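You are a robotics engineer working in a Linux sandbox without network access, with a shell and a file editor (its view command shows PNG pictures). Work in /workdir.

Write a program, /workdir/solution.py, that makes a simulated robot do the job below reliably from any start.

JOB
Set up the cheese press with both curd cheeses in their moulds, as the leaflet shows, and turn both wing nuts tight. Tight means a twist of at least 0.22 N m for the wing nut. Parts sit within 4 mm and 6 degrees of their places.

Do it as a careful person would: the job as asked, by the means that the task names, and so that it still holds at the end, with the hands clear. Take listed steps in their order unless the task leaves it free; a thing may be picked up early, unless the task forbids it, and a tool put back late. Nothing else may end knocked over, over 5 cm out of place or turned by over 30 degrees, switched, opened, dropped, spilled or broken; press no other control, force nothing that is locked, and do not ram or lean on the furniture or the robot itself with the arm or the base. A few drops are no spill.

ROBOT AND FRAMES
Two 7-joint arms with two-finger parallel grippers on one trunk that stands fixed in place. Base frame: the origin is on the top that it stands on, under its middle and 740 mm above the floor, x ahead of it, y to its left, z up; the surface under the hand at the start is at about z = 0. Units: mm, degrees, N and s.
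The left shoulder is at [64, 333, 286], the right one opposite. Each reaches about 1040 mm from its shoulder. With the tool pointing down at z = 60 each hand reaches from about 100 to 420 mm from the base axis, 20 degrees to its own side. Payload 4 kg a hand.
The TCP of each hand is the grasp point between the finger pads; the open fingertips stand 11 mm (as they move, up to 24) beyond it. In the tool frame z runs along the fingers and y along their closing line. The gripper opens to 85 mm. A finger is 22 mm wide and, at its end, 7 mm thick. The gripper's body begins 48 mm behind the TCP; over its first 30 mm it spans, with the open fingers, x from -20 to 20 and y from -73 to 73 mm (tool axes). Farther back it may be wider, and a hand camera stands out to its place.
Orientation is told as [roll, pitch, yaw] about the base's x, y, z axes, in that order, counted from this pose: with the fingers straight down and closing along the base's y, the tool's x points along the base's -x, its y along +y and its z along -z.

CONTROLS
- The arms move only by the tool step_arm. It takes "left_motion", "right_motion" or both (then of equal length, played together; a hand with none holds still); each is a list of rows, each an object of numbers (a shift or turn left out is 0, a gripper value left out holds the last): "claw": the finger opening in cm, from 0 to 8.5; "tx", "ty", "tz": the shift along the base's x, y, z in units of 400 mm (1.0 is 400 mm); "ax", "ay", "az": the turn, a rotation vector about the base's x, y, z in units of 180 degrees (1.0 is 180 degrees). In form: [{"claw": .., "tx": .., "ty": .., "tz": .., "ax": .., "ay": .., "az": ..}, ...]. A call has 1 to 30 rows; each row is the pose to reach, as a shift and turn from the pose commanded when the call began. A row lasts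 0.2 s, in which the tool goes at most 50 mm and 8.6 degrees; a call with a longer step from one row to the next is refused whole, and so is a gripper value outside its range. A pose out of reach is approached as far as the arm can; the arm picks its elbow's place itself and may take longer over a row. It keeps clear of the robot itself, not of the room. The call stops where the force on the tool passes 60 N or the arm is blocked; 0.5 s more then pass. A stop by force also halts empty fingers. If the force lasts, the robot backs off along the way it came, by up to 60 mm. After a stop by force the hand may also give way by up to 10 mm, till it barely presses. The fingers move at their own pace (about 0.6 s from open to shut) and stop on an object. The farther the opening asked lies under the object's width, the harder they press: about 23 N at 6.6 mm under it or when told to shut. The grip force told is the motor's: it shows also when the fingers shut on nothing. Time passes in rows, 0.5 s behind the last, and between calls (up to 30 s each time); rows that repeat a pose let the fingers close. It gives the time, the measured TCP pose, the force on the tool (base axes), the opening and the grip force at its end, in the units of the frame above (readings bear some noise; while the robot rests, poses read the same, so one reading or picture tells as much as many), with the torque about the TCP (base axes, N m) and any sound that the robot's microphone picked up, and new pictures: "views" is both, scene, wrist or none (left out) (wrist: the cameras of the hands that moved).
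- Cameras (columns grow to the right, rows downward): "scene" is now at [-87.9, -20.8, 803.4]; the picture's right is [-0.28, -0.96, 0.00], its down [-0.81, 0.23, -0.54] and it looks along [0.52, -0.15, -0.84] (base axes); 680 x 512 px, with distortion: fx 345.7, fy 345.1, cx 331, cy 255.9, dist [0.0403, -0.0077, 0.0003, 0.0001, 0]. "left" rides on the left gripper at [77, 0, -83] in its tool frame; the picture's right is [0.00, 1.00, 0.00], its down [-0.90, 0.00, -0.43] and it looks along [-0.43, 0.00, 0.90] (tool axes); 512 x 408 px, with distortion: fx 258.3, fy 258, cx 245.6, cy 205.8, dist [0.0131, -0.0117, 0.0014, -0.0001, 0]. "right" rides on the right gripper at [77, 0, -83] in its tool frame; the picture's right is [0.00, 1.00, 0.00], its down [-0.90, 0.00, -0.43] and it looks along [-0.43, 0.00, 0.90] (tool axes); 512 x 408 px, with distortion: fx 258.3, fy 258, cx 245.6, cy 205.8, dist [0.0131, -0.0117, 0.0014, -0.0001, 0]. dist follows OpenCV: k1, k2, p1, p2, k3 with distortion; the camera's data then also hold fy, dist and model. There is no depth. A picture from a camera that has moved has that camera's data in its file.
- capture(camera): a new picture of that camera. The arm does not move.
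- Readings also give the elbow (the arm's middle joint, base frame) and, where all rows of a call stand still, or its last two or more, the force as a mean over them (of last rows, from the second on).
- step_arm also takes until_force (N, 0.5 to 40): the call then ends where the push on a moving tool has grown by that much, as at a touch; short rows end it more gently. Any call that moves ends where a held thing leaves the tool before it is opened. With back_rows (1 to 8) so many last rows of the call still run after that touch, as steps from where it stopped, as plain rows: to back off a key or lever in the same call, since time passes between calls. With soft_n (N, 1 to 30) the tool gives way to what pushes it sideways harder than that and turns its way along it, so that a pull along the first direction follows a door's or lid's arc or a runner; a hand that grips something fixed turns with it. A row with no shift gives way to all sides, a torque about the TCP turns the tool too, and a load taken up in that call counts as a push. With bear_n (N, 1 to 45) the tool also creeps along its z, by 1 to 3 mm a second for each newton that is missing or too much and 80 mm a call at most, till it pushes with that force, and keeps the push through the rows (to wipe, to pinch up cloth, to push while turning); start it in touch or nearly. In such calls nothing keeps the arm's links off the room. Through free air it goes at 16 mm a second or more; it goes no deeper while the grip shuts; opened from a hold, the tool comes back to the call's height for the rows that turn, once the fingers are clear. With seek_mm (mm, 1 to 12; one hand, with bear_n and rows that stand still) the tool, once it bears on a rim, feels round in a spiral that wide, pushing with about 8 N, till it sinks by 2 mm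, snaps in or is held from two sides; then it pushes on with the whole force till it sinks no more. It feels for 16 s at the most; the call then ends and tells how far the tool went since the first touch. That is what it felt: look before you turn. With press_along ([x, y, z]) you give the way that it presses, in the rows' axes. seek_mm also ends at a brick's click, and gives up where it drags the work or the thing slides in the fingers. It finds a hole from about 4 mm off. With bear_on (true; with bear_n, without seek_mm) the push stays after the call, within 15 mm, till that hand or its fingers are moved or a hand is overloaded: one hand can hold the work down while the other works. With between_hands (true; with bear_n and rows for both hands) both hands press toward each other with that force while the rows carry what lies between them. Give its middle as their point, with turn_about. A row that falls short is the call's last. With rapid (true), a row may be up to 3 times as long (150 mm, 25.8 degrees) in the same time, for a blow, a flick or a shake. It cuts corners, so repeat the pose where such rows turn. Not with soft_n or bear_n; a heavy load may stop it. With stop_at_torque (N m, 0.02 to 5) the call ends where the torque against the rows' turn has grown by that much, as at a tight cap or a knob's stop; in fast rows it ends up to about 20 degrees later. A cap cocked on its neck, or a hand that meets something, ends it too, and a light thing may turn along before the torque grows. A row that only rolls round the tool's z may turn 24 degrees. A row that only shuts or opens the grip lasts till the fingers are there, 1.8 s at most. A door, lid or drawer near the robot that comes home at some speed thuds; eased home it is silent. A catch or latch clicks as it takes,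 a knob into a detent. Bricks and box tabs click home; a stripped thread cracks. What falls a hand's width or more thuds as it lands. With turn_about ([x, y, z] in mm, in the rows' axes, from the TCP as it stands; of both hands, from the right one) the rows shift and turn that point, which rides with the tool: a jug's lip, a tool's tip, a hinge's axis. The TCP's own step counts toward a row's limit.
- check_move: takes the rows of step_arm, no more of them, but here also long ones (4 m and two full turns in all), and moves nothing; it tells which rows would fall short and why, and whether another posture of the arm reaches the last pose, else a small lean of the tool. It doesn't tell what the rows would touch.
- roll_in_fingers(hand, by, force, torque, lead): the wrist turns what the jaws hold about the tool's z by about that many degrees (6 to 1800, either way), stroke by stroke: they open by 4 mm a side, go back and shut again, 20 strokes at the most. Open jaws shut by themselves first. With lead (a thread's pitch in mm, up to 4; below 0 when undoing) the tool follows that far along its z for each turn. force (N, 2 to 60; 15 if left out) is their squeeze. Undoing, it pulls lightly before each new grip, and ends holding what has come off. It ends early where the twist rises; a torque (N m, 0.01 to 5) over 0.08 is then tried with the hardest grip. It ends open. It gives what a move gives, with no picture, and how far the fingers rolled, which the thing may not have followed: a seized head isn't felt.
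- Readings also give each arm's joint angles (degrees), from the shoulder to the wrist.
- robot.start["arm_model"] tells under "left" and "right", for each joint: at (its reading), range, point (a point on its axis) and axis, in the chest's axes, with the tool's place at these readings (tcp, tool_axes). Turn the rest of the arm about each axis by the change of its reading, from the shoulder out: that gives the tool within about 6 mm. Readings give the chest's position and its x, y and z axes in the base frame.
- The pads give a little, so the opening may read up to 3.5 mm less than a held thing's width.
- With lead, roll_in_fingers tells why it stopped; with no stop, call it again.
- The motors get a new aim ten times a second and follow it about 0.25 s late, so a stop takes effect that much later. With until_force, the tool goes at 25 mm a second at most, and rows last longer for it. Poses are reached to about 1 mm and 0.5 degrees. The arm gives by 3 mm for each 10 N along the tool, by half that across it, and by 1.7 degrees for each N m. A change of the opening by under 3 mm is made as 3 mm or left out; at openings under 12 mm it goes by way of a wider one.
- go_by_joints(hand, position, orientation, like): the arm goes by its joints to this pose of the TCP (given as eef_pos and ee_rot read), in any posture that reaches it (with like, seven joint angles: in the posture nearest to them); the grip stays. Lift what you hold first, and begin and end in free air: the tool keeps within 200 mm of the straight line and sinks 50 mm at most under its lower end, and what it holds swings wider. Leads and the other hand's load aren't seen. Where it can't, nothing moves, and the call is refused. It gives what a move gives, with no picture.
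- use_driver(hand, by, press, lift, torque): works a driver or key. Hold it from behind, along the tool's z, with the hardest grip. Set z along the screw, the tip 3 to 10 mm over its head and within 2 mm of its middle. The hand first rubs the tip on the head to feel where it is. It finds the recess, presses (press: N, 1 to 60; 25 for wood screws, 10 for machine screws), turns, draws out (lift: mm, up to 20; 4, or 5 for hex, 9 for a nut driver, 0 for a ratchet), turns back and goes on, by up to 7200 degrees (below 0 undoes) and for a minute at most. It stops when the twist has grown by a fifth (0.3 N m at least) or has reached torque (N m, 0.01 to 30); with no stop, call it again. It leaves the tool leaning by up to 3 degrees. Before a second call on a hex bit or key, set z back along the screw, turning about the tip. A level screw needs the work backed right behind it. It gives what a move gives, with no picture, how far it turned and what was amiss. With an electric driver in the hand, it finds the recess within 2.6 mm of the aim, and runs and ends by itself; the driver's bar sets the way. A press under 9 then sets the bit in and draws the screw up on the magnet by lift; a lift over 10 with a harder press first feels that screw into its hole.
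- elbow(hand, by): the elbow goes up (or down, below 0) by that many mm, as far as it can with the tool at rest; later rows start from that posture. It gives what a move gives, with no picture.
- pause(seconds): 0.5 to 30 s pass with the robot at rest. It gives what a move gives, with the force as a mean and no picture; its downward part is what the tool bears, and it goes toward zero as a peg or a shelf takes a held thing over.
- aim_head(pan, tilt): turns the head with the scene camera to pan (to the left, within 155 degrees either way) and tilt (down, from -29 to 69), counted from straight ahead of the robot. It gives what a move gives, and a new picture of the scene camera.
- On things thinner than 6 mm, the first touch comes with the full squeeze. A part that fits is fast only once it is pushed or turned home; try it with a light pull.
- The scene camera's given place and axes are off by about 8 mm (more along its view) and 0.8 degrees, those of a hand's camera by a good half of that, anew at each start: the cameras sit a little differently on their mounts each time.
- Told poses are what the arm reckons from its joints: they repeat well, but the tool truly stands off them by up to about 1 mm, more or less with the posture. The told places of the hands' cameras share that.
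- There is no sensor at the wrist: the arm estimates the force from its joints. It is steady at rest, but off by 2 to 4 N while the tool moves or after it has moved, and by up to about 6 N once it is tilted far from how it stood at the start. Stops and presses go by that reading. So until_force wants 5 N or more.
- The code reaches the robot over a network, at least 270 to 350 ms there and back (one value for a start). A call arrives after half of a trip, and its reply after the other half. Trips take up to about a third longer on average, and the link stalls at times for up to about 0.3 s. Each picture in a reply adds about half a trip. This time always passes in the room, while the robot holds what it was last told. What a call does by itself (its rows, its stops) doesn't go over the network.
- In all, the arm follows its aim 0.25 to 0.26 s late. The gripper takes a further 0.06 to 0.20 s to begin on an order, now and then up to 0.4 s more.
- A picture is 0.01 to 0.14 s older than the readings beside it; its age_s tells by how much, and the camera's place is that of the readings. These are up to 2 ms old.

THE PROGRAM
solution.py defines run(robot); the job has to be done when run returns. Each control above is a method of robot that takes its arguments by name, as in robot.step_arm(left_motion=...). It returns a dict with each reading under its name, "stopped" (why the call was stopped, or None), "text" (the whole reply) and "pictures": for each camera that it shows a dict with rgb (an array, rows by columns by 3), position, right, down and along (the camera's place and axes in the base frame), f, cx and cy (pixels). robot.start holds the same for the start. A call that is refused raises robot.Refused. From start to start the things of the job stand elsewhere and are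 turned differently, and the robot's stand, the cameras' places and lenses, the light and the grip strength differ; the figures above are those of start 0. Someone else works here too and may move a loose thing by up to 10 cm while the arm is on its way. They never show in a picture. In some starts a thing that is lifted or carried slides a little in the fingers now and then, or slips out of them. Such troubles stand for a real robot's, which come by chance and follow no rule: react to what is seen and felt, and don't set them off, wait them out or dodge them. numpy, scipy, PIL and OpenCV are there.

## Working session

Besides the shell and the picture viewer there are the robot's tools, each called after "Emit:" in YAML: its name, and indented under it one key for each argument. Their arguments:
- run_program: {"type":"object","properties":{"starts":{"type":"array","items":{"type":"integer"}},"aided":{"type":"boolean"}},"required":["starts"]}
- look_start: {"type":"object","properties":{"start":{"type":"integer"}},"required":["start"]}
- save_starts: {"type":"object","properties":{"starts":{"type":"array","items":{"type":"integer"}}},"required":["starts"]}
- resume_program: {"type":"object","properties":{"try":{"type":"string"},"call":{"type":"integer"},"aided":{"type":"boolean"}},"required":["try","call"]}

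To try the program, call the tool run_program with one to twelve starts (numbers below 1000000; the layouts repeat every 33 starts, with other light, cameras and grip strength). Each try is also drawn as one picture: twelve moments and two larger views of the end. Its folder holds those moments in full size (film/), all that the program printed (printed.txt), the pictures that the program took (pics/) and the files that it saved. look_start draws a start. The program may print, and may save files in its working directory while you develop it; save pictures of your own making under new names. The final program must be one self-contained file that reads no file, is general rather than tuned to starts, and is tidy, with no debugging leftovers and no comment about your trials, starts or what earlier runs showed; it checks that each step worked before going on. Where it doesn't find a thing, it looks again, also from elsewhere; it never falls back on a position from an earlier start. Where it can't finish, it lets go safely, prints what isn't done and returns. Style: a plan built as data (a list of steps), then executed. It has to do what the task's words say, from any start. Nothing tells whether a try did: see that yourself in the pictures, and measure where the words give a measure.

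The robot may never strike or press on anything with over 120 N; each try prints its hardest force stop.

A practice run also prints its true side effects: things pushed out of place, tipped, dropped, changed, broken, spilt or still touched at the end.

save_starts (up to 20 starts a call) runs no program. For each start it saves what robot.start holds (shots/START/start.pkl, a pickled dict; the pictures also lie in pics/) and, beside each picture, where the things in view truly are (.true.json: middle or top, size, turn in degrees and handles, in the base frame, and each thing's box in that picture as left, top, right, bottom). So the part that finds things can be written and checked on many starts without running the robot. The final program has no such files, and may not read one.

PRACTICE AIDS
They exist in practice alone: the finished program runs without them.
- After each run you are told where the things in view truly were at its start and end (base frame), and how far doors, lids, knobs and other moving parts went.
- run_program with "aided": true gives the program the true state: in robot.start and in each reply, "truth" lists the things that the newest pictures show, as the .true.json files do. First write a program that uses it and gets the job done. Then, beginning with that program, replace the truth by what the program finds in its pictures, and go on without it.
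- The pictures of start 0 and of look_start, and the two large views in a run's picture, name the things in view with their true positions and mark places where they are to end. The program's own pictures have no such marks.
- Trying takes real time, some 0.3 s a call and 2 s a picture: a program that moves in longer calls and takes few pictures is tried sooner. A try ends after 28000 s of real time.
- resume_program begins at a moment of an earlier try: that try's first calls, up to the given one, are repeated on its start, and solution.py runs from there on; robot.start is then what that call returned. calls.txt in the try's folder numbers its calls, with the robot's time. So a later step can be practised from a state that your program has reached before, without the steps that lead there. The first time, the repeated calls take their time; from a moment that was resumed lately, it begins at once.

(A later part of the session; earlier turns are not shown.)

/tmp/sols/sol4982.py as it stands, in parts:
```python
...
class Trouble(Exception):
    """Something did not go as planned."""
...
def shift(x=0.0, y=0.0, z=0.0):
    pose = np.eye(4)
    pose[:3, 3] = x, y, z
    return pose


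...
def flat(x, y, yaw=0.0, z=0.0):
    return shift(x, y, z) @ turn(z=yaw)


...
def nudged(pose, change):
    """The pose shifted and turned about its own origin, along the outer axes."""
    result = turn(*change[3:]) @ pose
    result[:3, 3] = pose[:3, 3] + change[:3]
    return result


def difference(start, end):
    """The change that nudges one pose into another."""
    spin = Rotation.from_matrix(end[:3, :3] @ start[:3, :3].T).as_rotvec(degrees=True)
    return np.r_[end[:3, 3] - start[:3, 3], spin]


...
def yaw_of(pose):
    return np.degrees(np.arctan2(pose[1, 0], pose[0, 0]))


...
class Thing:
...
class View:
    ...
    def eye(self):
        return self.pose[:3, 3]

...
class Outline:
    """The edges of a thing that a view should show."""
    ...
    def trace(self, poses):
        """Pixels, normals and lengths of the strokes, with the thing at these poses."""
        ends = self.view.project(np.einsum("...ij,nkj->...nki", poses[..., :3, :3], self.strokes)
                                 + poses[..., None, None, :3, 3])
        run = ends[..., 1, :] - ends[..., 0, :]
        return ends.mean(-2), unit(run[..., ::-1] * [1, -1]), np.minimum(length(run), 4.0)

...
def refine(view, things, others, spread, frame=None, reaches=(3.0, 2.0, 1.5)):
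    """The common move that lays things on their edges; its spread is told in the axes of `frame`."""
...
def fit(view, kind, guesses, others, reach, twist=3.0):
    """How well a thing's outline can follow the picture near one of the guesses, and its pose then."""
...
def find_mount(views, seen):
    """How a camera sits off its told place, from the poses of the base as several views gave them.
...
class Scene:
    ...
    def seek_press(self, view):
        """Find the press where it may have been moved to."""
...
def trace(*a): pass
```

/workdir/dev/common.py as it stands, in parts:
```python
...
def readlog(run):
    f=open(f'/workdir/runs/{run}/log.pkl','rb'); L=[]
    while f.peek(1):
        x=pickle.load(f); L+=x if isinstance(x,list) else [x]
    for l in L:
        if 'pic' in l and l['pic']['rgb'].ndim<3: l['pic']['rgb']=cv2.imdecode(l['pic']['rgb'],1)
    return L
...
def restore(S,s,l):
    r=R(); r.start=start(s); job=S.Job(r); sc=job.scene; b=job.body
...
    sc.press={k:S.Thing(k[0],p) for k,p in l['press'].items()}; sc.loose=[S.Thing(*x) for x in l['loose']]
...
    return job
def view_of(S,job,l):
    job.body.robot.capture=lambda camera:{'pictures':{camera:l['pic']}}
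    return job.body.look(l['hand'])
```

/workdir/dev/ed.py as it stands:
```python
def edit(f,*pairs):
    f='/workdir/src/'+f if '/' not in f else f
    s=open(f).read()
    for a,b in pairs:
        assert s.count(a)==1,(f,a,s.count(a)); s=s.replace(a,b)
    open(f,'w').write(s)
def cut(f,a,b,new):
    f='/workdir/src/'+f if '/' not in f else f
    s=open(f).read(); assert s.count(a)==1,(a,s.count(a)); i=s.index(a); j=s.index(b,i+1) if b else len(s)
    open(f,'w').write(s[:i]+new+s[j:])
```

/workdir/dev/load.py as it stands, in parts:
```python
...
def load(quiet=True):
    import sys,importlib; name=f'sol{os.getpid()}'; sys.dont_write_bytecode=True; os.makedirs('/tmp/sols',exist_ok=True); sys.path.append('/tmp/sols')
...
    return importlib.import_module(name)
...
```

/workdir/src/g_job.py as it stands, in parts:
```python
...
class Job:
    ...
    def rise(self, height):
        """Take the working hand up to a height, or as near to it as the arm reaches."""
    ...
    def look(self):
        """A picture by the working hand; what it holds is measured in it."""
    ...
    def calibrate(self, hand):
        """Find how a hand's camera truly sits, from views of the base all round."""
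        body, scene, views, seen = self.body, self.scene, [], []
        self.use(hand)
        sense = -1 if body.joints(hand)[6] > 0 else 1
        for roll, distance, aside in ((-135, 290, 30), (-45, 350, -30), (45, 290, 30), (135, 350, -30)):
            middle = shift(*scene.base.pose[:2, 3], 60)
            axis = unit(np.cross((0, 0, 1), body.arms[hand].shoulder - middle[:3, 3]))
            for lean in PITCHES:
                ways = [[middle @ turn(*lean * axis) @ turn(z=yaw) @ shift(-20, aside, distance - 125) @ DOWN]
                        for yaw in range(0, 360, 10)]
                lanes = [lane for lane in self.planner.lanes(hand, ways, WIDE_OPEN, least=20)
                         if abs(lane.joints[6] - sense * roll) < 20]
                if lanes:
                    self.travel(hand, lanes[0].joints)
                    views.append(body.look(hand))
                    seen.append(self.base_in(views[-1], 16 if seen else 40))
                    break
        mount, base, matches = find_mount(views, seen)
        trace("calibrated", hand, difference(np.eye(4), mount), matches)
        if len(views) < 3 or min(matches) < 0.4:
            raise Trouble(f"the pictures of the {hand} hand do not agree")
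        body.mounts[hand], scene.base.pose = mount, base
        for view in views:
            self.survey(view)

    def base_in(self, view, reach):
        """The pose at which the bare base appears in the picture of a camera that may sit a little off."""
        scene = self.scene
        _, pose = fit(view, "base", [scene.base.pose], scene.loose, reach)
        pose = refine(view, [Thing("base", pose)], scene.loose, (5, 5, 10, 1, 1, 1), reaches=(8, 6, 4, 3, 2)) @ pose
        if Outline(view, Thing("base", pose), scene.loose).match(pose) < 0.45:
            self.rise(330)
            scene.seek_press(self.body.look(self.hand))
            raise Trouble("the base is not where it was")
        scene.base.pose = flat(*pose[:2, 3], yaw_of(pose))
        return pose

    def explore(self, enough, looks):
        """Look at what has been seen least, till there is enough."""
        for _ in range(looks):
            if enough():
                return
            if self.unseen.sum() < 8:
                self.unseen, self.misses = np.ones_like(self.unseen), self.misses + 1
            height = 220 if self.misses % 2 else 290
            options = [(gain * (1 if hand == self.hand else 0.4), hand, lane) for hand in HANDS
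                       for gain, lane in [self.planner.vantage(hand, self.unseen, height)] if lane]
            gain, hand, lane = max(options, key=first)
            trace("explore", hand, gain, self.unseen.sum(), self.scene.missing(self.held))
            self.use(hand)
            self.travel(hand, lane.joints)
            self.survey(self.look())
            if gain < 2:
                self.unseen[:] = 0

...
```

```bash
cd /workdir; sed -n 290,600p src/g_job.py; cat src/h_plan.py; cat dev/shim.py dev/common.py dev/load.py dev/ed.py
```

```text
            height = 220 if self.misses % 2 else 290
            options = [(gain * (1 if hand == self.hand else 0.4), hand, lane) for hand in HANDS
                       for gain, lane in [self.planner.vantage(hand, self.unseen, height)] if lane]
            gain, hand, lane = max(options, key=first)
            trace("explore", hand, gain, self.unseen.sum(), self.scene.missing(self.held))
            self.use(hand)
            self.travel(hand, lane.joints)
            self.survey(self.look())
            if gain < 2:
                self.unseen[:] = 0

    def count_parts(self):
        self.explore(lambda: not self.scene.missing(), 8)

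    def seek(self, kind):
        """Look for a part, first round where one was lost."""
        scene = self.scene
        if kind in scene.lost:
            self.unseen = 0.02 + 4 * np.exp(-(length(scene.ground[:, :2] - scene.lost.pop(kind)[:2]) / 130) ** 2)
        self.explore(lambda: any(part.sure for part in scene.loose_ones(kind)), 3)
        self.explore(lambda: scene.loose_ones(kind), 9)
        if not scene.loose_ones(kind):
            raise Trouble(f"no {kind} is to be found")

    def recover(self):
        """After trouble: go up, and find out what is in the hand and where the press stands."""
        body, scene, hand = self.body, self.scene, self.hand
        if self.held and not self.grips():
            scene.lost[self.held.kind], self.held = body.pose(hand)[:3, 3], None
        if not self.held:
            self.rise(body.aim(hand)[2, 3] + 40)
            body.set_fingers(hand, WIDE_OPEN)
        self.rise(230)

    # -------------------------------------------------------------- picking and setting down

    def lower(self, *targets, step, seat, force=7):
        """Go down under guard till the hand is at the height of `seat` or blocked; tells how far above it ends."""
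        body, hand = self.body, self.hand
        for _ in range(5):
            before = body.aim(hand)[2, 3]
            legs = [(target, stride) for target, stride in zip(targets, step) if target[2, 3] < before - 0.1]
            stopped = legs and body.glide(hand, *map(first, legs), step=[stride for _, stride in legs], until_force=force)
            above = body.pose(hand)[2, 3] - seat[2, 3]
            trace("  lower", stopped and stopped[:60], above, body.force(hand))
            if self.held and not self.grips():
                raise Trouble(f"the {self.held.kind} has left the fingers")
            if not stopped or above < 2 or before - body.aim(hand)[2, 3] < 1:
                break
        return above

    def pick(self, plan):
        body, scene, hand, part, grasp = self.body, self.scene, plan.hand, plan.part, plan.grasp
        wanted, opening = plan.lane.tools[-1] @ inverse(grasp.pose), grasp.grip.width + 18
        self.use(hand)
        self.travel(hand, plan.lane.joints)
        view = self.look()
        if not scene.sight(view, part, 12):
            scene.lose(part)
        self.survey(view)
        if part not in scene.loose:
            raise Trouble(f"the {part.kind} is not where it was")
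        way = np.array(way_down(facing(part.kind, part.pose, wanted) @ grasp.pose))
        if not self.planner.lanes(hand, [way], opening, part, least=0.5):
            raise Trouble(f"the {part.kind} has to be taken another way")
        body.glide(hand, way[1], step=15, opening=opening)
        if not scene.sight(self.look(), part, 3):
            scene.lose(part)
            raise Trouble(f"the {part.kind} is not where it was")
        part.pose = facing(part.kind, part.pose, wanted)
        top, over, goal = way_down(part.pose @ grasp.pose)
        if self.lower(shift(z=20) @ goal, goal, step=(4, 4), seat=goal, force=8) > 3:
            raise Trouble(f"the fingers do not get down beside the {part.kind}")
        body.set_fingers(hand, grasp.grip.asked)
        trace("  closed", body.opening(hand), body.squeeze(hand))
        scene.loose.remove(part)
        self.held, self.grasp, part.sure = part, grasp, True
        if not self.grips():
            raise Trouble(f"the fingers missed the {part.kind}")
        body.glide(hand, over, top, step=(8, 20))
        self.look()

    def let_go(self):
        part, self.held = self.held, None
        self.body.set_fingers(self.hand, self.grasp.grip.width + 10)
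        return part

    def set_down(self, places):
        """Set what the hand holds on the table, at the first of these places that it can reach."""
        body, hand, part = self.body, self.hand, self.held
        lane = next((lanes[0] for place in places for lanes in [self.planner.table_lanes(hand, part, place, self.grasp)]
                     if lanes), None)
        if lane is None:
            raise Trouble(f"there is no place for the {part.kind}")
        place = lane.tools[-1] @ inverse(self.grasp.pose)
        self.travel(hand, lane.joints)
        self.survey(self.look())
        if clearance(Thing(part.kind, place).skin[None], 0, solids_of(self.scene.things()))[0] < 10:
            raise Trouble(f"the place for the {part.kind} is taken")
        top, over, goal = way_down(place @ self.grasp.pose)
        body.glide(hand, over, step=15)
        self.lower(shift(z=4) @ goal, shift(z=-2) @ goal, step=(4, 1.2), seat=goal, force=6)
        self.scene.loose.append(Thing(self.let_go().kind, place))
        body.glide(hand, over, top, step=(8, 20))

    def fetch(self, kind, side):
        """Take up a part so that it can go to its seat, by way of a stop if no one grasp does for both."""
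        self.seek(kind)
        parts, planner = self.scene.loose_ones(kind), self.planner
        plans = [plan for part in parts for plan in [planner.transfer(part, part.pose, side, self.hand)] if plan]
        plans = plans or [plan for part in parts for plan in [planner.relay(part, side)] if plan]
        if not plans:
            for part in parts:
                self.scene.lose(part)
            raise Trouble(f"no hand can take the {kind} to the press")
        plan = min(plans, key=lambda plan: plan.cost)
        trace("FETCH", kind, side, plan.hand, plan.cost, plan.part.pose[:3, 3], lean_of(plan.grasp.pose), plan.grasp.grip.spot, plan.stop is not None)
        self.pick(plan)
        if plan.stop is not None:
            self.set_down([plan.stop])

    # -------------------------------------------------------------- building the press

    def sight_press(self, host=None):
        view = self.look()
        if not self.scene.sight_press(view, host):
            self.rise(330)
            self.scene.seek_press(self.look())
            raise Trouble("the press is not where it was")
        return view

    def put(self, kind, side):
        """Set a part into its seat."""
        body, scene, seat = self.body, self.scene, SEATS[kind]
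        for _ in range(3):
            if not self.held:
                self.fetch(kind, side)
        hand, lanes = self.hand, self.held and self.planner.seat_lanes(self.hand, kind, side, self.grasp)
        if not lanes:
            if self.held:
                self.set_down(self.planner.free_places(self.held, scene.base.pose[:3, 3]))
            raise Trouble(f"the {kind} cannot be brought to its seat")
        top, look, entry, _ = lanes[0].tools
        spin = turn(z=yaw_of(inverse(scene.seat(kind, side)) @ entry @ inverse(self.grasp.pose)))

        def tool(height):
            return shift(z=height - seat.height) @ scene.seat(kind, side) @ spin @ self.grasp.pose

        self.travel(hand, lanes[0].joints)
        if seat.entry < POST_TOP:
            self.sight_press()
            body.glide(hand, tool(seat.entry + seat.look[2]), step=12)
        self.sight_press(scene.host(kind, side))
        for _ in range(3):
            planned = tool(seat.entry + 8)
            body.glide(hand, planned, step=10)
            self.look()
            if np.abs(difference(planned, tool(seat.entry + 8))).max() < 1.5:
                break
        if kind == "cheese":
            goal = tool(seat.entry + 2 - self.grasp.grip.tips)
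            above = self.lower(tool(seat.entry + 4), goal, step=(2, 1.5), seat=goal)
        else:
            heights = (seat.entry + 4, seat.entry - 5, seat.height + 4, seat.height - (1.5 if kind == "follower" else 3))
            above = self.lower(*map(tool, heights), step=(2, 1.2, 5, 1.2), seat=tool(seat.height))
            if above > 3:
                body.play(hand, [body.aim(hand)] * 2, bear_n=7, seek_mm=3, press_along=[0, 0, -1])
                above = body.pose(hand)[2, 3] - tool(seat.height)[2, 3]
                trace("  felt", above, difference(tool(seat.height), body.pose(hand)), body.readings["text"][:400])
        if above > 3:
            body.glide(hand, tool(seat.entry + 10), step=6)
            raise Trouble(f"the {kind} jams {above:.0f} mm over its seat")
        part = scene.press[kind, side] = self.let_go()
        part.pose = scene.seat(kind, side) @ spin
        body.glide(hand, tool(seat.entry + 10), look, step=(10, 25))
        body.set_fingers(hand, WIDE_OPEN)
        seated = self.seated(part)
        body.glide(hand, top, step=25)
        if not seated and not self.seated(part):
            scene.lost[kind] = scene.press.pop((kind, side)).pose[:3, 3]
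            raise Trouble(f"the {kind} is not in its seat")

    def seated(self, part):
        """Whether a picture shows a part of the press where it belongs."""
        view, others, kind = self.look(), self.scene.things(part), part.kind
        pose = refine(view, [part], others, (2, 2, 1, 0.5, 0.5, 0.01 if kind in ROUND else 1), reaches=(5, 3, 2)) @ part.pose
        match = Outline(view, part, others).match(pose)
        view.balance(self.scene.ground, solids_of(others))
        colour = np.mean(view.sample(view.likeness(kind).astype(np.float32), view.project(carry(pose, probes(kind)[0]))))
        trace("  seated", kind, match, colour, difference(part.pose, pose))
        if match < 0.6 * LOOKS[kind].match or apart(pose, part.pose) > 3.5 or SEATS[kind].host == "mould" and colour < 0.15:
            return False
        part.pose = flat(*pose[:2, 3], yaw_of(pose), SEATS[kind].height)
        return True

    # -------------------------------------------------------------- the wing nuts

    def sight_nut(self, side):
        """Measure how a wing nut is turned and how far down its post it is."""
        view, nut = self.sight_press(), self.scene.press["wing nut", side]
        place, others = self.scene.seat("wing nut", side), self.scene.things(nut)
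        poses = np.array([flat(*place[:2, 3], yaw, height) for yaw in range(0, 180, 3)
                          for height in np.arange(NUT_HOME - 3, NUT_HOME + 11, 0.7)]).reshape(12, -1, 4, 4)
        matches = np.array([Outline(view, Thing("wing nut", group[len(group) // 2]), others).match(group) for group in poses])
        pose = poses.reshape(-1, 4, 4)[matches.argmax()]
        pose = refine(view, [Thing("wing nut", pose)], others, (0.2, 0.5, 2, 0.01, 0.01, 3), flat(*pose[:2, 3], yaw_of(view.tool), pose[2, 3])) @ pose
        match = Outline(view, Thing("wing nut", pose), others).match(pose)
        trace("  nut", side, match, pose[:3, 3] - place[:3, 3], pose[2, 3], yaw_of(pose))
        if match < 0.25:
            raise Trouble("the wing nut is not on its post")
        nut.pose = pose
        return nut

    def screw(self, side, tight):
        """Turn a wing nut down its post by half turns: till it is just over the bar, or till it is tight."""
        body, planner = self.body, self.planner
        options = [(lanes[0].cost + 0.6 * (hand != self.hand), hand, lanes[0]) for hand in HANDS
                   for lanes in [planner.nut_lanes(hand, side)] if lanes]
        if not options:
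            raise Trouble("no hand can turn the wing nut")
        _, hand, lane = min(options, key=first)
        yaw = yaw_of(lane.tools[-1] @ turn(z=-STROKE[1]) @ DOWN)
        self.use(hand)
        self.travel(hand, lane.joints)
        nut = self.sight_nut(side)
        trace("SCREW", side, hand, lane.cost, lane.joints)
        roll, height = (yaw - yaw_of(nut.pose) - STROKE[0]) % 180 + STROKE[0], nut.pose[2, 3]
        body.glide(hand, planner.nut_tool(side, yaw, 200) @ turn(z=roll), opening=NUT_OPENING)
        idle, is_tight = [], False
        while not is_tight and height > NUT_HOME + (-4 if tight else 1.0):
            home = planner.nut_tool(side, yaw, max(NUT_HOME + 4, height + 2.5))
            if idle:
                roll = STROKE[0]
                rolls = np.r_[STROKE[1], np.linspace(STROKE[1], roll, 16), roll, roll]
                body.play(hand, [home @ turn(z=angle) for angle in rolls], [NUT_OPENING] * 18 + [0])
            else:
                body.glide(hand, home @ turn(z=roll), step=8)
                body.set_fingers(hand, 0)
            if abs(body.opening(hand) - NUT_GRIP.width) > 3.5:
                body.set_fingers(hand, NUT_OPENING)
                raise Trouble("the fingers missed the wing nut")
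            is_tight = self.turn_nut(home, roll, np.median(idle or [0]), pressed=len(idle) < 2 and height > NUT_HOME + 4)
            idle.append(body.twist(hand))
            height -= THREAD_PITCH * (STROKE[1] - max(roll, 0)) / 360
        if is_tight:
            body.glide(hand, body.aim(hand) @ turn(z=-15))
        body.set_fingers(hand, NUT_OPENING)
        body.glide(hand, shift(z=200 + tip_reach(NUT_GRIP.width) - body.aim(hand)[2, 3]) @ body.aim(hand), step=15)
        if self.sight_nut(side).pose[2, 3] > NUT_HOME + 3:
            raise Trouble("the wing nut has not come down to the bar")
        if tight and not is_tight:
            raise Trouble("the wing nut is not tight yet")

    def turn_nut(self, home, roll, idle, pressed):
        """One stroke, in small steps once the twist rises; tells whether the nut is tight."""
        body, hand, careful = self.body, self.hand, 0
        while roll < STROKE[1] - 1:
            goal = roll + 3 if careful else STROKE[1]
            rolls = np.linspace(roll, goal, int((goal - roll) / 9) + 2)[1:]
            options = {"bear_n": 5} if pressed and not careful else {}
            stopped = body.play(hand, [home @ turn(z=angle) for angle in rolls], stop_at_torque=0.55, **options)
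            roll = goal + (yaw_of(inverse(home @ turn(z=goal)) @ body.aim(hand)) - 10) % -360 + 10 if stopped else goal
            twist = body.twist(hand) - max(idle, 0)
            trace("  turn", stopped and stopped[:60], roll, body.twist(hand), body.opening(hand), body.pose(hand)[2, 3], body.force(hand), body.joints(hand)[[2, 6]])
            if twist > TIGHT:
                return True
            careful = 10 if stopped else max(careful - 1, 0)
        return False

    def stand_clear(self):
        """Leave whatever is held on the table, and take both hands away."""
        if self.held:
            self.set_down(self.planner.free_places(self.held, self.body.pose(self.hand)[:3, 3]))
        self.rest(self.hand)
        self.rest(other(self.hand))


# ------------------------------------------------------------------ the plan

@dataclass(frozen=True)
class Step:
    text: str
    action: object
    arguments: tuple = ()


LEAFLET_ORDER = ("tray", "mould", "cheese", "follower", "wooden bar", "spring", "red bar", "wing nut")
ATTEMPTS = 10


def make_plan():
    names = {-1: "first ", 0: "", 1: "second "}
    plan = [Step("find the press", Job.find_press)]
    plan += [Step(f"measure the camera of the {hand} hand", Job.calibrate, (hand,)) for hand in HANDS]
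    plan += [Step("look for the parts", Job.count_parts)]
    plan += [Step(f"set the {names[side]}{kind} in its place", Job.put, (kind, side))
             for kind in LEAFLET_ORDER for side in (SIDES if SEATS[kind].span else (0,))]
    plan += [Step("turn the first wing nut down to the bar", Job.screw, (-1, False)),
             Step("turn the second wing nut tight", Job.screw, (1, True)),
             Step("turn the first wing nut tight", Job.screw, (-1, True)),
             Step("try the second wing nut again", Job.screw, (1, True))]
    return plan


def carry_out(job, step):
    """Try a step, getting clear after each trouble; tells whether it was done."""
    for attempt in range(ATTEMPTS):
        try:
            if attempt:
                job.recover()
            step.action(job, *step.arguments)
            return True
        except (Trouble, job.body.robot.Refused) as trouble:
            print(f"{step.text}: {trouble}")
            trace("TROUBLE", step.text, trouble)
    return False


def run(robot):
    job, plan = Job(robot), make_plan()
    while plan and carry_out(job, plan[0]):
        plan.pop(0)
    if job.scene.press:
        carry_out(job, Step("stand clear", Job.stand_clear))
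    print("Not done: " + "; ".join(step.text for step in plan) if plan else "The press is set up and both wing nuts are tight.")


import pickle,traceback
np.set_printoptions(precision=2,suppress=True,linewidth=200)
JOB=None; TRACE=open('trace.txt','w')
def trace(*a):
    print(f"{JOB.body.readings['time']:.0f}" if JOB else '',*[f'{x:.2f}' if isinstance(x,(float,np.floating)) else np.array(x) if isinstance(x,list) else x for x in a],flush=True,file=TRACE)
NAMES={'cheese press base':'base','whey tray':'tray','wooden press bar':'wooden bar','red top bar':'red bar','cheese mould':'mould','curd cheese':'cheese','wooden follower':'follower','press spring':'spring','wing nut':'wing nut','curd board':'board','cheese press leaflet':'leaflet'}
LOG=open('log.pkl','wb'); COUNT=[0,0]
_init,_look,_call,_run,_carry=Job.__init__,Body.look,Body.call,run,carry_out
def init(self,robot):
    global JOB
    _init(self,robot); JOB=self
def call(self,control,**a):
    r=_call(self,control,**a); COUNT[1]+=1
    for l in r.get('text','').splitlines():
        if any(w in l for w in('sound','hear','thud','crack','short')): trace('TEXT',COUNT[1],l[:150])
    return r
def state():
    s=JOB.scene
    return dict(mounts=dict(JOB.body.mounts),press={k:t.pose for k,t in s.press.items()},loose=[(t.kind,t.pose,t.range,t.sure) for t in s.loose],hand=JOB.hand,commanded=dict(JOB.body.commanded),offsets={h:o.copy() for h,o in JOB.body.offsets.items()},held=JOB.held and JOB.held.kind,grasp=JOB.grasp and (JOB.grasp.grip.__dict__,JOB.grasp.pose),lost=dict(s.lost),calls=COUNT[1])
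def look(self,hand):
    v=_look(self,hand); p=dict(self.readings['pictures'][hand]); p['rgb']=cv2.imencode('.jpg',p['rgb'],[cv2.IMWRITE_JPEG_QUALITY,98,cv2.IMWRITE_JPEG_SAMPLING_FACTOR,cv2.IMWRITE_JPEG_SAMPLING_FACTOR_444])[1]
    pickle.dump(dict(state(),hand=hand,pic=p,truth=self.readings.get('truth'),readings={k:x for k,x in self.readings.items() if k not in('pictures','text','truth')}),LOG); LOG.flush()
    trace('picture',COUNT[0],'call',COUNT[1]); COUNT[0]+=1
    for t in self.readings.get('truth') or []:
        if JOB.held and NAMES[t['name']]==JOB.held.kind and length(t['centre']-v.tool[:3,3])<70: trace('  truly held',carry(inverse(v.tool),np.array(t['centre'])),t['tilt'])
    return v
def carry_out(job,step):
    trace('STEP',step.text,'call',COUNT[1]); return _carry(job,step)
def run(robot):
    try: _run(robot)
    except Exception: print(traceback.format_exc()[-400:]); trace(traceback.format_exc())
Job.__init__,Body.look,Body.call=init,look,call
import json,pickle,numpy as np,cv2
def truth(s):
    return json.load(open(f'/workdir/shots/{s}/pics/000_scene.true.json'))['things']
def start(s):
    return pickle.load(open(f'/workdir/shots/{s}/start.pkl','rb'))
def readlog(run):
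    f=open(f'/workdir/runs/{run}/log.pkl','rb'); L=[]
    while f.peek(1):
        x=pickle.load(f); L+=x if isinstance(x,list) else [x]
    for l in L:
        if 'pic' in l and l['pic']['rgb'].ndim<3: l['pic']['rgb']=cv2.imdecode(l['pic']['rgb'],1)
    return L
NAMES={'cheese press base':'base','whey tray':'tray','wooden press bar':'wooden bar','red top bar':'red bar','cheese mould':'mould','curd cheese':'cheese','wooden follower':'follower','press spring':'spring','wing nut':'wing nut','curd board':'board','cheese press leaflet':'leaflet'}
def things_of(S,truth):
    return [S.Thing(NAMES[t['name']],S.flat(*t['centre'][:2],t['yaw'],max(0,t['foot_top_z'][0]))) for t in truth]
def overlay(view,outs,zoom=4,pad=12,poses=None,box=None):
    tr=[o.trace(o.thing.pose if poses is None else p)[0] for o,p in zip(outs,poses or outs)]
    al=np.vstack(tr)
    if box is None:
        lo=np.maximum(al.min(0)-pad,0).astype(int); hi=np.minimum(al.max(0)+pad,view.rgb.shape[1::-1]).astype(int)
    else: lo,hi=np.array(box[:2]),np.array(box[2:])
    if zoom>20: zoom=zoom/max(hi-lo)
    im=view.rgb[lo[1]:hi[1],lo[0]:hi[0]]; im=(255*(im/np.percentile(im,99.7)).clip(0,1)**0.8).astype(np.uint8)
    im=cv2.resize(im,None,fx=zoom,fy=zoom,interpolation=cv2.INTER_CUBIC)
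    for p in (al-lo+.5)*zoom-.5: cv2.circle(im,(int(p[0]*16),int(p[1]*16)),16,(0,255,0),-1,cv2.LINE_AA,4)
    return im
class R: pass
def restore(S,s,l):
    r=R(); r.start=start(s); job=S.Job(r); sc=job.scene; b=job.body
    b.readings.update(l['readings']); b.mounts=l['mounts']; b.commanded=l['commanded']; b.offsets={h:o.copy() if o.shape==(4,4) else np.eye(4) for h,o in l['offsets'].items()}
    sc.press={k:S.Thing(k[0],p) for k,p in l['press'].items()}; sc.loose=[S.Thing(*x) for x in l['loose']]
    sc.set_leaflet(sc.loose_ones('leaflet')[0]); job.hand=l['hand']; g=l['grasp']; job.grasp=None if g is None else S.Grasp(S.Grip(**g[0]),g[1],0) if isinstance(g,tuple) else S.Grasp(S.GRIPS[l['held'] or 'mould'][0],g,0)
    if l['held']: job.held=S.Thing(l['held'],b.pose(job.hand)@S.inverse(job.grasp.pose))
    return job
def view_of(S,job,l):
    job.body.robot.capture=lambda camera:{'pictures':{camera:l['pic']}}
    return job.body.look(l['hand'])
import glob,os,re
def source(): return ''.join(open(f).read() for f in sorted(glob.glob('/workdir/src/[a-y]_*.py')))
def load(quiet=True):
    import sys,importlib; name=f'sol{os.getpid()}'; sys.dont_write_bytecode=True; os.makedirs('/tmp/sols',exist_ok=True); sys.path.append('/tmp/sols')
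    open(f'/tmp/sols/{name}.py','w').write(source()+'\n\ndef trace(*a): '+('pass' if quiet else 'print(*a)')+'\n')
    return importlib.import_module(name)
def build(*names):
    open('/workdir/solution.py','w').write(source()+''.join(open('/workdir/dev/'+n+'.py').read() for n in ('shim',*names)))
if __name__=='__main__':
    import sys; build(*sys.argv[1:])
def edit(f,*pairs):
    f='/workdir/src/'+f if '/' not in f else f
    s=open(f).read()
    for a,b in pairs:
        assert s.count(a)==1,(f,a,s.count(a)); s=s.replace(a,b)
    open(f,'w').write(s)
def cut(f,a,b,new):
    f='/workdir/src/'+f if '/' not in f else f
    s=open(f).read(); assert s.count(a)==1,(a,s.count(a)); i=s.index(a); j=s.index(b,i+1) if b else len(s)
    open(f,'w').write(s[:i]+new+s[j:])
```

```bash
cd /workdir/dev; cat c10.py c9.py c4.py c5.py plan.py; ls ../runs ../runs/014; grep -h "calibrated" ../runs/01[0-4]/*/trace.txt
```

```text
import sys,time; from common import *; import load; S=load.load(); from mont import mont
np.set_printoptions(precision=2,suppress=True,linewidth=200)
run=sys.argv[1]; s=int(run.split('start')[1]); L=readlog(run); ims=[]; views=[]; seen=[]
for i in range(4,8):
    l=L[i]; job=restore(S,s,l); v=view_of(S,job,l); sc=job.scene
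    p0=sc.base.pose.copy(); pose=job.base_in(v,16 if seen else 40); views.append(v); seen.append(pose)
    o=S.Outline(v,S.Thing('base',pose),sc.loose)
    print(i,l['hand'],S.difference(p0,pose),o.match(pose),o.share,[t['centre'] for t in l['truth'] if 'base' in t['name']],v.tool[:3,3],S.lean_of(v.tool))
    ims.append(overlay(v,[o],zoom=1.5,box=(0,0,512,408)))
m,b,mm=S.find_mount(views,seen); print(S.difference(np.eye(4),m),mm,b[:3,3],S.yaw_of(b))
mont(ims,2,'/workdir/v/c9.png')
import sys,time; from common import *; import load; S=load.load(); from mont import mont
np.set_printoptions(precision=2,suppress=True,linewidth=200)
run=sys.argv[1]; t0,t1=map(float,sys.argv[2:4]); s=int(run.split('start')[1]); L=readlog(run); ims=[]
for i,l in enumerate(L):
    if t0<=l['readings']['time']<=t1:
        job=restore(S,s,l); v=view_of(S,job,l); sc=job.scene; outs=[]
        if job.held:
            job.held.pose=v.tool@S.inverse(job.grasp.pose); outs.append(S.Outline(v,job.held)); v.screens+=job.held.solids
        outs+=[S.Outline(v,t,sc.things(t)) for t in sc.things()]; outs=[o for o in outs if len(o.points)]
        print(i,l['readings']['time'],[(o.thing.kind,round(float(o.match(o.thing.pose)),2),round(o.share,2)) for o in outs])
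        ims.append(overlay(v,outs,zoom=1.5,box=(0,0,512,408)) if outs else l['pic']['rgb'])
mont(ims,2,'/workdir/v/c9.png')
import sys,time; from common import *; import load; S=load.load(); from mont import mont
np.set_printoptions(precision=2,suppress=True,linewidth=200)
rows=[]; crops=[]
for run in sys.argv[2:]:
  s=int(run.split('start')[1]); L=readlog(run); last=None
  for i,l in enumerate(L):
    if i<8 or l['held'] and i%3: continue
    job=restore(S,s,l); v=view_of(S,job,l); sc=job.scene
    if last is not None and S.length(v.eye-last)<30: continue
    last=v.eye
    if v.eye[2]<150: continue
    if job.held: v.screens+=job.held.solids
    known=list(sc.press.values())+sc.loose_ones('leaflet')
    v.balance(sc.ground,S.solids_of(sc.things()))
    cand=[]; S.trace=lambda *a: cand.append(a)
    S.find(v,[k for k in S.LOOKS if k not in('leaflet','base')],known,sc.area)
    T=[(NAMES[t['name']],np.array(t['centre'])) for t in l['truth']]
    for _,kind,p,score,match,share in cand:
        d=min([S.length(c[:2]-p[:2]) for k,c in T if k==kind and c[2]<30]+[999])
        px=v.project(p+(0,0,10)); x,y=px.astype(int); im=np.pad(l['pic']['rgb'],((40,40),(40,40),(0,0)))[max(y,0):max(y,0)+80,max(x,0):max(x,0)+80]
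        rows.append((kind,S.length(p-v.eye),score,match,share,d,run,i,im))
pickle.dump(rows,open(sys.argv[1],'wb'))
import pickle,numpy as np,sys
np.set_printoptions(precision=2,suppress=True,linewidth=220)
rows=sum([pickle.load(open(f,'rb')) for f in sys.argv[1:]],[])
for kind in sorted({r[0] for r in rows}):
    print(kind)
    for lo,hi in ((0,300),(300,420),(420,2000)):
        R=[r for r in rows if r[0]==kind and lo<=r[1]<hi and r[4]>0.7]
        t=np.array(sorted(r[3] for r in R if r[5]<12)); f=np.array(sorted([r[3] for r in R if r[5]>=12],reverse=True))
        print('  ',lo,'true',len(t),t[:7],'med',np.median(t).round(2) if len(t) else '','false',len(f),f[:8])
import sys,time; from common import *; import load; S=load.load()
np.set_printoptions(precision=2,suppress=True,linewidth=200)
class R: pass
def mkjob(s):
    r=R(); r.start=start(s); job=S.Job(r); T=things_of(S,truth(s)); sc=job.scene
    sc.press={('base',0):[t for t in T if t.kind=='base'][0]}; sc.loose=[t for t in T if t.kind!='base']; sc.set_leaflet(sc.loose_ones('leaflet')[0]); return job
if __name__=='__main__':
  for s in map(int,sys.argv[1:]):
    job=mkjob(s); sc=job.scene; P=job.planner; row=[]; t0=time.time(); hand='right'
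    for step in S.make_plan():
        if step.action==S.Job.put:
            kind,side=step.arguments; parts=sc.loose_ones(kind)
            plans=[p for t in parts for p in [P.transfer(t,t.pose,side,hand)] if p]
            plans=plans or [p for t in parts for p in [P.relay(t,side)] if p]
            if plans:
                p=min(plans,key=lambda p:p.cost); hand=p.hand; row.append(f"{kind[:3]}:{'RELAY' if p.stop is not None else ''}{hand[0]}{S.lean_of(p.grasp.pose):.0f}{'*' if p.grasp.grip.toll else ''}/{p.cost:.0f}"); sc.loose.remove(p.part)
            else: row.append(kind+(':NONE' if parts else ':-'))
            sc.press[kind,side]=S.Thing(kind,sc.seat(kind,side))
        if step.action==S.Job.screw and step.text.endswith('tight'): row.append('T:'+','.join(f'{h[0]}{l[0].cost:.1f}' for h in S.HANDS for l in [P.nut_lanes(h,step.arguments[0])] if l))
    print(s,*row,f'{time.time()-t0:.0f}s',flush=True)
../runs:
003_start0
004_start1
005_start12
006_start12
006_start21
006_start27
007_start12
008_start12
008_start21
008_start27
009_start12
009_start21
009_start27
010_start21
011_start21
012_start21
013_start0
013_start1
013_start2
014_start0
014_start11
014_start2
014_start23
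014_start25
014_start5ls: cannot access '../runs/014': No such file or directory
grep: ../runs/01[0-4]/*/trace.txt: No such file or directory
```

```bash
cd /workdir/runs; ls 014_start5; grep "calibrated" 01[0-4]_*/trace.txt; cd ../dev; time python3 c10.py 014_start5
```

```text
calls.txt
film
film.png
log.pkl
pics
printed.txt
solution.py
trace.txt
013_start0/trace.txt:30 calibrated left [ 4.14 -4.51 -0.44  0.01 -0.13  0.2 ] [0.79 0.85 0.82 0.85]
013_start0/trace.txt:81 calibrated right [-1.93  0.32  4.64  0.33 -0.03 -0.05] [0.88 0.86 0.83 0.86]
013_start1/trace.txt:30 calibrated left [ 0.51 -7.02  0.99 -0.45  0.33  0.07] [0.75 0.82 0.81 0.83]
013_start1/trace.txt:83 calibrated right [ 2.94  8.21  1.98 -0.16  0.14  0.35] [0.82 0.83 0.81 0.83]
013_start2/trace.txt:34 calibrated left [-0.13  3.86 -0.26 -0.3   0.09  0.21] [0.8  0.86 0.83 0.87]
013_start2/trace.txt:89 calibrated right [ 5.42  2.36 -4.86 -0.71  0.    0.27] [0.83 0.84 0.83 0.84]
014_start0/trace.txt:30 calibrated left [ 4.27 -4.55 -0.46  0.   -0.15  0.21] [0.79 0.85 0.82 0.86]
014_start0/trace.txt:86 calibrated right [-2.13  0.32  4.64  0.34  0.   -0.08] [0.89 0.86 0.83 0.86]
014_start11/trace.txt:38 calibrated left [-0.83  5.6  -4.53 -0.37 -0.33  0.07] [0.87 0.87 0.89 0.86]
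014_start11/trace.txt:97 calibrated right [-0.58  2.22  3.97  0.23  0.52 -0.23] [0.83 0.83 0.88 0.82]
014_start2/trace.txt:33 calibrated left [ 0.11  4.14 -0.53 -0.29  0.04  0.34] [0.81 0.86 0.82 0.87]
014_start2/trace.txt:90 calibrated right [ 4.71  2.21 -4.97 -0.7   0.13  0.23] [0.84 0.84 0.85 0.85]
014_start23/trace.txt:34 calibrated left [ 0.19  1.46 -0.82  0.38 -0.14 -0.03] [0.77 0.78 0.73 0.79]
014_start23/trace.txt:97 calibrated right [-1.09  1.03 -8.28  0.07 -0.26  0.08] [0.81 0.82 0.83 0.8 ]
014_start25/trace.txt:32 calibrated left [ 2.2  -5.07 -3.49 -0.17  0.05 -0.03] [0.79 0.8  0.87 0.85]
014_start25/trace.txt:86 calibrated right [ 1.15  3.24 -8.21 -0.14  0.28  0.29] [0.76 0.8  0.84 0.77]
014_start5/trace.txt:37 calibrated left [ 0.91 -2.36 -3.77 -0.59 -0.04  0.21] [0.83 0.85 0.85 0.86]
014_start5/trace.txt:91 calibrated right [-4.38 -4.03 16.11 -0.78  1.41 -3.02] [0.62 0.72 0.56 0.8 ]
4 right [-7.65 -1.38  5.27 -0.67  0.9   0.39] 0.5404669419989201 1.0 [[333.0, 143.0, 80.0]] [309.1  169.4  224.75] 0.03995008591528769
5 right [ 3.8   6.82 15.23  0.01  0.19  0.01] 0.7721622285564231 1.0 [[333.0, 143.0, 80.0]] [291.16 144.8  284.67] 0.15092114179713328
6 right [ 6.41  5.68 -2.69  0.97 -0.14 -0.21] 0.46034380543181924 1.0 [[333.0, 143.0, 80.0]] [363.2  133.25 224.85] 0.043035470237055826
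7 right [  0.18 -15.48  14.8   -0.02  -0.01   0.31] 0.830735077100298 1.0 [[333.0, 143.0, 80.0]] [373.35 152.49 284.52] 0.16557538441674313
[-5.57 -3.61 16.32 -0.9   1.99 -4.86] [np.float64(0.5084438601650748), np.float64(0.6977394142786697), np.float64(0.45745728010267095), np.float64(0.7932293348109053)] [334.62 143.51   0.  ] -137.77222923056556
real	0m3.030s
user	0m2.931s
sys	0m0.315s
```

```bash
cd /workdir/dev; python3 - <<'E'
from ed import *
cut('g_job.py','    def base_in(self, view, reach):','    def explore(','''    def base_in(self, view, reach):
        """How well and at what pose a camera that may sit a little off shows the bare base."""
        scene, options = self.scene, []
        for depth in (0, -9, 9, -18, 18):
            _, pose = fit(view, "base", [shift(*depth * view.pose[:3, 2]) @ scene.base.pose], scene.loose, reach)
            pose = refine(view, [Thing("base", pose)], scene.loose, (5, 5, 10, 1, 1, 1), reaches=(8, 6, 4, 3, 2)) @ pose
            options.append((Outline(view, Thing("base", pose), scene.loose).match(pose), pose))
        match, pose = max(options, key=first)
        if match < 0.5:
            self.rise(330)
            scene.seek_press(self.body.look(self.hand))
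            raise Trouble("the base is not where it was")
        scene.base.pose = flat(*pose[:2, 3], yaw_of(pose))
        return match, pose

''')
edit('g_job.py',('seen.append(self.base_in(views[-1], 16 if seen else 40))','seen.append(self.base_in(views[-1], 22 if seen else 40))'),
('''        mount, base, matches = find_mount(views, seen)
        trace("calibrated", hand, difference(np.eye(4), mount), matches)
        if len(views) < 3 or min(matches) < 0.4:
''','''        if len(views) < 3:
            raise Trouble(f"the {hand} hand cannot look at the base from all round")
        alone, poses = zip(*seen)
        mount, base, together = find_mount(views, poses)
        trace("calibrated", hand, difference(np.eye(4), mount), together, list(alone))
        if np.min(np.divide(together, alone)) < 0.88:
'''))
E
cat > c10.py <<'E'
import sys,time; from common import *; import load; S=load.load(); from mont import mont
np.set_printoptions(precision=2,suppress=True,linewidth=200)
rng=np.random.default_rng(0)
for run in sys.argv[2:]:
  s=int(run.split('start')[1]); L=readlog(run)
  for i0 in (0,4):
   for rep in range(int(sys.argv[1])):
    views=[]; seen=[]; t0=time.time()
    err=S.nudged(np.eye(4),rng.normal(size=6)*[5,5,8,.4,.4,.3]) if rep else np.eye(4)
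    for i in range(i0,i0+4):
        l=L[i]; job=restore(S,s,l); job.body.mounts={h:np.eye(4) for h in S.HANDS}; v=view_of(S,job,l); sc=job.scene
        v.told=v.told@err; v.pose=v.told
        if seen: sc.base.pose=S.flat(*seen[-1][1][:2,3],S.yaw_of(seen[-1][1]))
        job.rise=lambda h:1/0
        try: seen.append(job.base_in(v,22 if seen else 40)); views.append(v)
        except ZeroDivisionError: print('fail',i)
    a,p=zip(*seen); m,b,mm=S.find_mount(views,p); print(run,i0,S.difference(np.eye(4),m),S.difference(np.eye(4),err@m),np.array(mm),np.array(a),b[:2,3],round(S.yaw_of(b),2),round(time.time()-t0),flush=True)
E
(python3 c10.py 3 014_start5 014_start23 014_start0 > /tmp/a.txt &  python3 c10.py 3 014_start25 014_start11 014_start2 > /tmp/b.txt; wait); cat /tmp/a.txt /tmp/b.txt
```

```text
014_start5 0 [ 0.65 -2.55 -3.78 -0.62  0.02  0.11] [ 0.65 -2.55 -3.78 -0.62  0.02  0.11] [0.83 0.85 0.85 0.86] [0.81 0.85 0.85 0.86] [333.49 142.71] -143.47 8
014_start5 0 [-0.   -1.88 -8.91 -0.66  0.23  0.02] [ 0.66 -2.53 -3.79 -0.62  0.02  0.12] [0.83 0.85 0.85 0.86] [0.8  0.85 0.85 0.86] [333.49 142.71] -143.48 7
014_start5 0 [-5.86 -7.3   1.81 -0.11  0.27  0.11] [ 0.65 -2.55 -3.79 -0.62  0.02  0.12] [0.83 0.85 0.85 0.86] [0.77 0.85 0.85 0.86] [333.49 142.71] -143.47 8
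014_start5 4 [-0.49 -1.76 16.34 -0.1   0.15 -0.03] [-0.49 -1.76 16.34 -0.1   0.15 -0.03] [0.79 0.77 0.85 0.83] [0.79 0.77 0.85 0.83] [333.69 143.8 ] -143.12 9
014_start5 4 [11.23 -0.79 26.26  0.19  0.37  0.06] [-0.5  -1.77 16.34 -0.1   0.15 -0.03] [0.79 0.77 0.85 0.83] [0.79 0.77 0.85 0.83] [333.69 143.79] -143.12 9
014_start5 4 [-2.49 -6.81 17.45 -0.65  0.41 -0.13] [-0.5  -1.77 16.34 -0.1   0.15 -0.03] [0.79 0.77 0.85 0.83] [0.79 0.77 0.85 0.83] [333.69 143.8 ] -143.13 9
014_start23 0 [ 0.19  1.47 -0.82  0.38 -0.14 -0.03] [ 0.19  1.47 -0.82  0.38 -0.14 -0.03] [0.77 0.77 0.72 0.78] [0.77 0.77 0.72 0.78] [403.63  49.65] -134.77 9
014_start23 0 [-4.34  0.96  5.15  0.75  0.05 -0.1 ] [ 0.16  1.46 -0.82  0.38 -0.13 -0.03] [0.77 0.77 0.72 0.78] [0.77 0.77 0.72 0.78] [403.63  49.64] -134.77 8
014_start23 0 [ 5.22  2.51  0.46  0.17 -0.22 -0.14] [ 0.16  1.47 -0.81  0.38 -0.13 -0.04] [0.77 0.77 0.72 0.78] [0.77 0.77 0.72 0.78] [403.64  49.64] -134.76 9
014_start23 4 [-1.08  1.05 -8.28  0.07 -0.26  0.08] [-1.08  1.05 -8.28  0.07 -0.26  0.08] [0.8  0.82 0.82 0.79] [0.8  0.82 0.82 0.8 ] [403.11  49.77] -134.74 9
014_start23 4 [  2.07   1.53 -14.59  -0.53   0.24  -0.37] [-1.09  1.05 -8.28  0.07 -0.26  0.08] [0.8  0.82 0.82 0.79] [0.8  0.82 0.82 0.8 ] [403.11  49.77] -134.74 9
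014_start23 4 [ -7.73  -2.75 -10.48   0.19  -0.85  -0.5 ] [-1.08  1.05 -8.28  0.07 -0.27  0.09] [0.8  0.82 0.82 0.79] [0.8  0.82 0.82 0.8 ] [403.11  49.77] -134.75 8
014_start0 0 [ 4.25 -4.58 -0.46 -0.   -0.14  0.21] [ 4.25 -4.58 -0.46 -0.   -0.14  0.21] [0.79 0.85 0.81 0.85] [0.79 0.85 0.82 0.85] [ 284.76 -242.52] -159.19 9
014_start0 0 [ -4.8  -11.12  -3.42   0.48  -0.14   0.01] [ 4.25 -4.59 -0.46 -0.   -0.14  0.2 ] [0.79 0.85 0.81 0.85] [0.79 0.85 0.82 0.85] [ 284.76 -242.52] -159.19 8
014_start0 0 [10.69 -6.55 -3.95 -0.28  0.33  0.41] [ 4.26 -4.59 -0.46 -0.   -0.15  0.21] [0.79 0.85 0.81 0.85] [0.79 0.85 0.82 0.85] [ 284.76 -242.52] -159.2 9
014_start0 4 [-2.13  0.32  4.62  0.33  0.   -0.08] [-2.13  0.32  4.62  0.33  0.   -0.08] [0.88 0.86 0.83 0.85] [0.85 0.86 0.83 0.86] [ 284.52 -242.56] -158.92 8
014_start0 4 [ 0.06  6.21 -9.27  0.53 -0.13 -0.  ] [-2.13  0.32  4.62  0.34  0.01 -0.08] [0.88 0.86 0.83 0.85] [0.85 0.86 0.83 0.86] [ 284.52 -242.56] -158.92 8
014_start0 4 [-10.08  -6.25  -0.55   1.21  -0.01  -0.29] [-2.14  0.31  4.62  0.33  0.01 -0.09] [0.88 0.86 0.83 0.85] [0.78 0.87 0.83 0.86] [ 284.52 -242.56] -158.91 8
014_start25 0 [ 2.21 -5.02 -3.52 -0.16  0.04 -0.01] [ 2.21 -5.02 -3.52 -0.16  0.04 -0.01] [0.79 0.8  0.87 0.85] [0.79 0.8  0.88 0.84] [ 385.5  -149.91] -90.03 9
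014_start25 0 [ 1.54 -4.38 -8.64 -0.2   0.26 -0.12] [ 2.21 -5.04 -3.52 -0.16  0.05 -0.01] [0.79 0.8  0.87 0.85] [0.79 0.8  0.88 0.84] [ 385.5  -149.91] -90.03 8
014_start25 0 [-4.26 -9.74  2.04  0.35  0.28 -0.  ] [ 2.25 -4.98 -3.52 -0.15  0.04  0.01] [0.79 0.8  0.87 0.85] [0.8  0.81 0.9  0.86] [ 385.49 -149.91] -90.05 8
014_start25 4 [ 1.14  3.24 -8.23 -0.14  0.28  0.28] [ 1.14  3.24 -8.23 -0.14  0.28  0.28] [0.75 0.8  0.84 0.77] [0.75 0.8  0.84 0.76] [ 385.13 -150.64] -90.1 9
014_start25 4 [12.77  4.34  1.71  0.16  0.5   0.37] [ 1.15  3.24 -8.23 -0.14  0.28  0.28] [0.75 0.8  0.84 0.77] [0.75 0.8  0.84 0.76] [ 385.13 -150.64] -90.09 9
014_start25 4 [-0.93 -2.02 -7.17 -0.68  0.54  0.19] [ 1.17  3.26 -8.22 -0.13  0.28  0.29] [0.75 0.8  0.84 0.77] [0.75 0.8  0.84 0.76] [ 385.13 -150.64] -90.11 9
014_start11 0 [-0.89  5.57 -4.56 -0.38 -0.31  0.03] [-0.89  5.57 -4.56 -0.38 -0.31  0.03] [0.87 0.87 0.89 0.86] [0.84 0.87 0.87 0.85] [293.15  99.52] -133.11 7
014_start11 0 [-5.4   5.09  1.44 -0.01 -0.13 -0.04] [-0.89  5.56 -4.56 -0.38 -0.31  0.02] [0.87 0.87 0.89 0.86] [0.86 0.88 0.87 0.87] [293.15  99.52] -133.11 7
014_start11 0 [ 4.31  6.69 -3.25 -0.58 -0.43  0.01] [-0.76  5.67 -4.51 -0.36 -0.34  0.12] [0.87 0.87 0.89 0.86] [0.8  0.87 0.85 0.84] [293.16  99.53] -133.21 7
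014_start11 4 [-0.57  2.23  3.97  0.24  0.52 -0.23] [-0.57  2.23  3.97  0.24  0.52 -0.23] [0.83 0.83 0.87 0.82] [0.83 0.83 0.87 0.82] [293.68  98.52] -133.01 8
014_start11 4 [ 2.7   2.83 -2.36 -0.36  1.02 -0.68] [-0.57  2.23  3.97  0.24  0.52 -0.23] [0.83 0.83 0.87 0.82] [0.82 0.83 0.87 0.82] [293.68  98.52] -133.01 8
014_start11 4 [-7.33 -1.61  1.77  0.37 -0.06 -0.81] [-0.57  2.23  3.97  0.24  0.52 -0.22] [0.83 0.83 0.87 0.82] [0.83 0.83 0.87 0.82] [293.68  98.52] -133.01 8
014_start2 0 [ 0.12  4.14 -0.53 -0.29  0.04  0.34] [ 0.12  4.14 -0.53 -0.29  0.04  0.34] [0.8  0.86 0.82 0.87] [0.8  0.86 0.81 0.87] [312.93 163.53] -8.45 9
014_start2 0 [-8.9  -2.37 -3.41  0.2   0.04  0.14] [ 0.12  4.15 -0.53 -0.28  0.03  0.34] [0.8  0.86 0.82 0.87] [0.8  0.86 0.83 0.87] [312.93 163.53] -8.45 8
014_start2 0 [ 6.52  2.17 -4.03 -0.56  0.51  0.53] [ 0.12  4.14 -0.53 -0.29  0.04  0.33] [0.8  0.86 0.82 0.87] [0.8  0.86 0.81 0.87] [312.93 163.53] -8.45 9
014_start2 4 [ 4.69  2.23 -4.97 -0.7   0.13  0.23] [ 4.69  2.23 -4.97 -0.7   0.13  0.23] [0.84 0.84 0.84 0.84] [0.83 0.81 0.86 0.84] [313.91 162.31] -8.18 8
014_start2 4 [  6.91   8.13 -18.85  -0.51  -0.     0.3 ] [ 4.7   2.21 -4.98 -0.71  0.13  0.22] [0.84 0.84 0.84 0.84] [0.83 0.8  0.84 0.83] [313.91 162.31] -8.18 8
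014_start2 4 [ -3.25  -4.18 -10.11   0.18   0.11   0.03] [ 4.68  2.26 -4.97 -0.7   0.13  0.23] [0.84 0.84 0.84 0.85] [0.83 0.84 0.8  0.86] [313.91 162.31] -8.19 7
```

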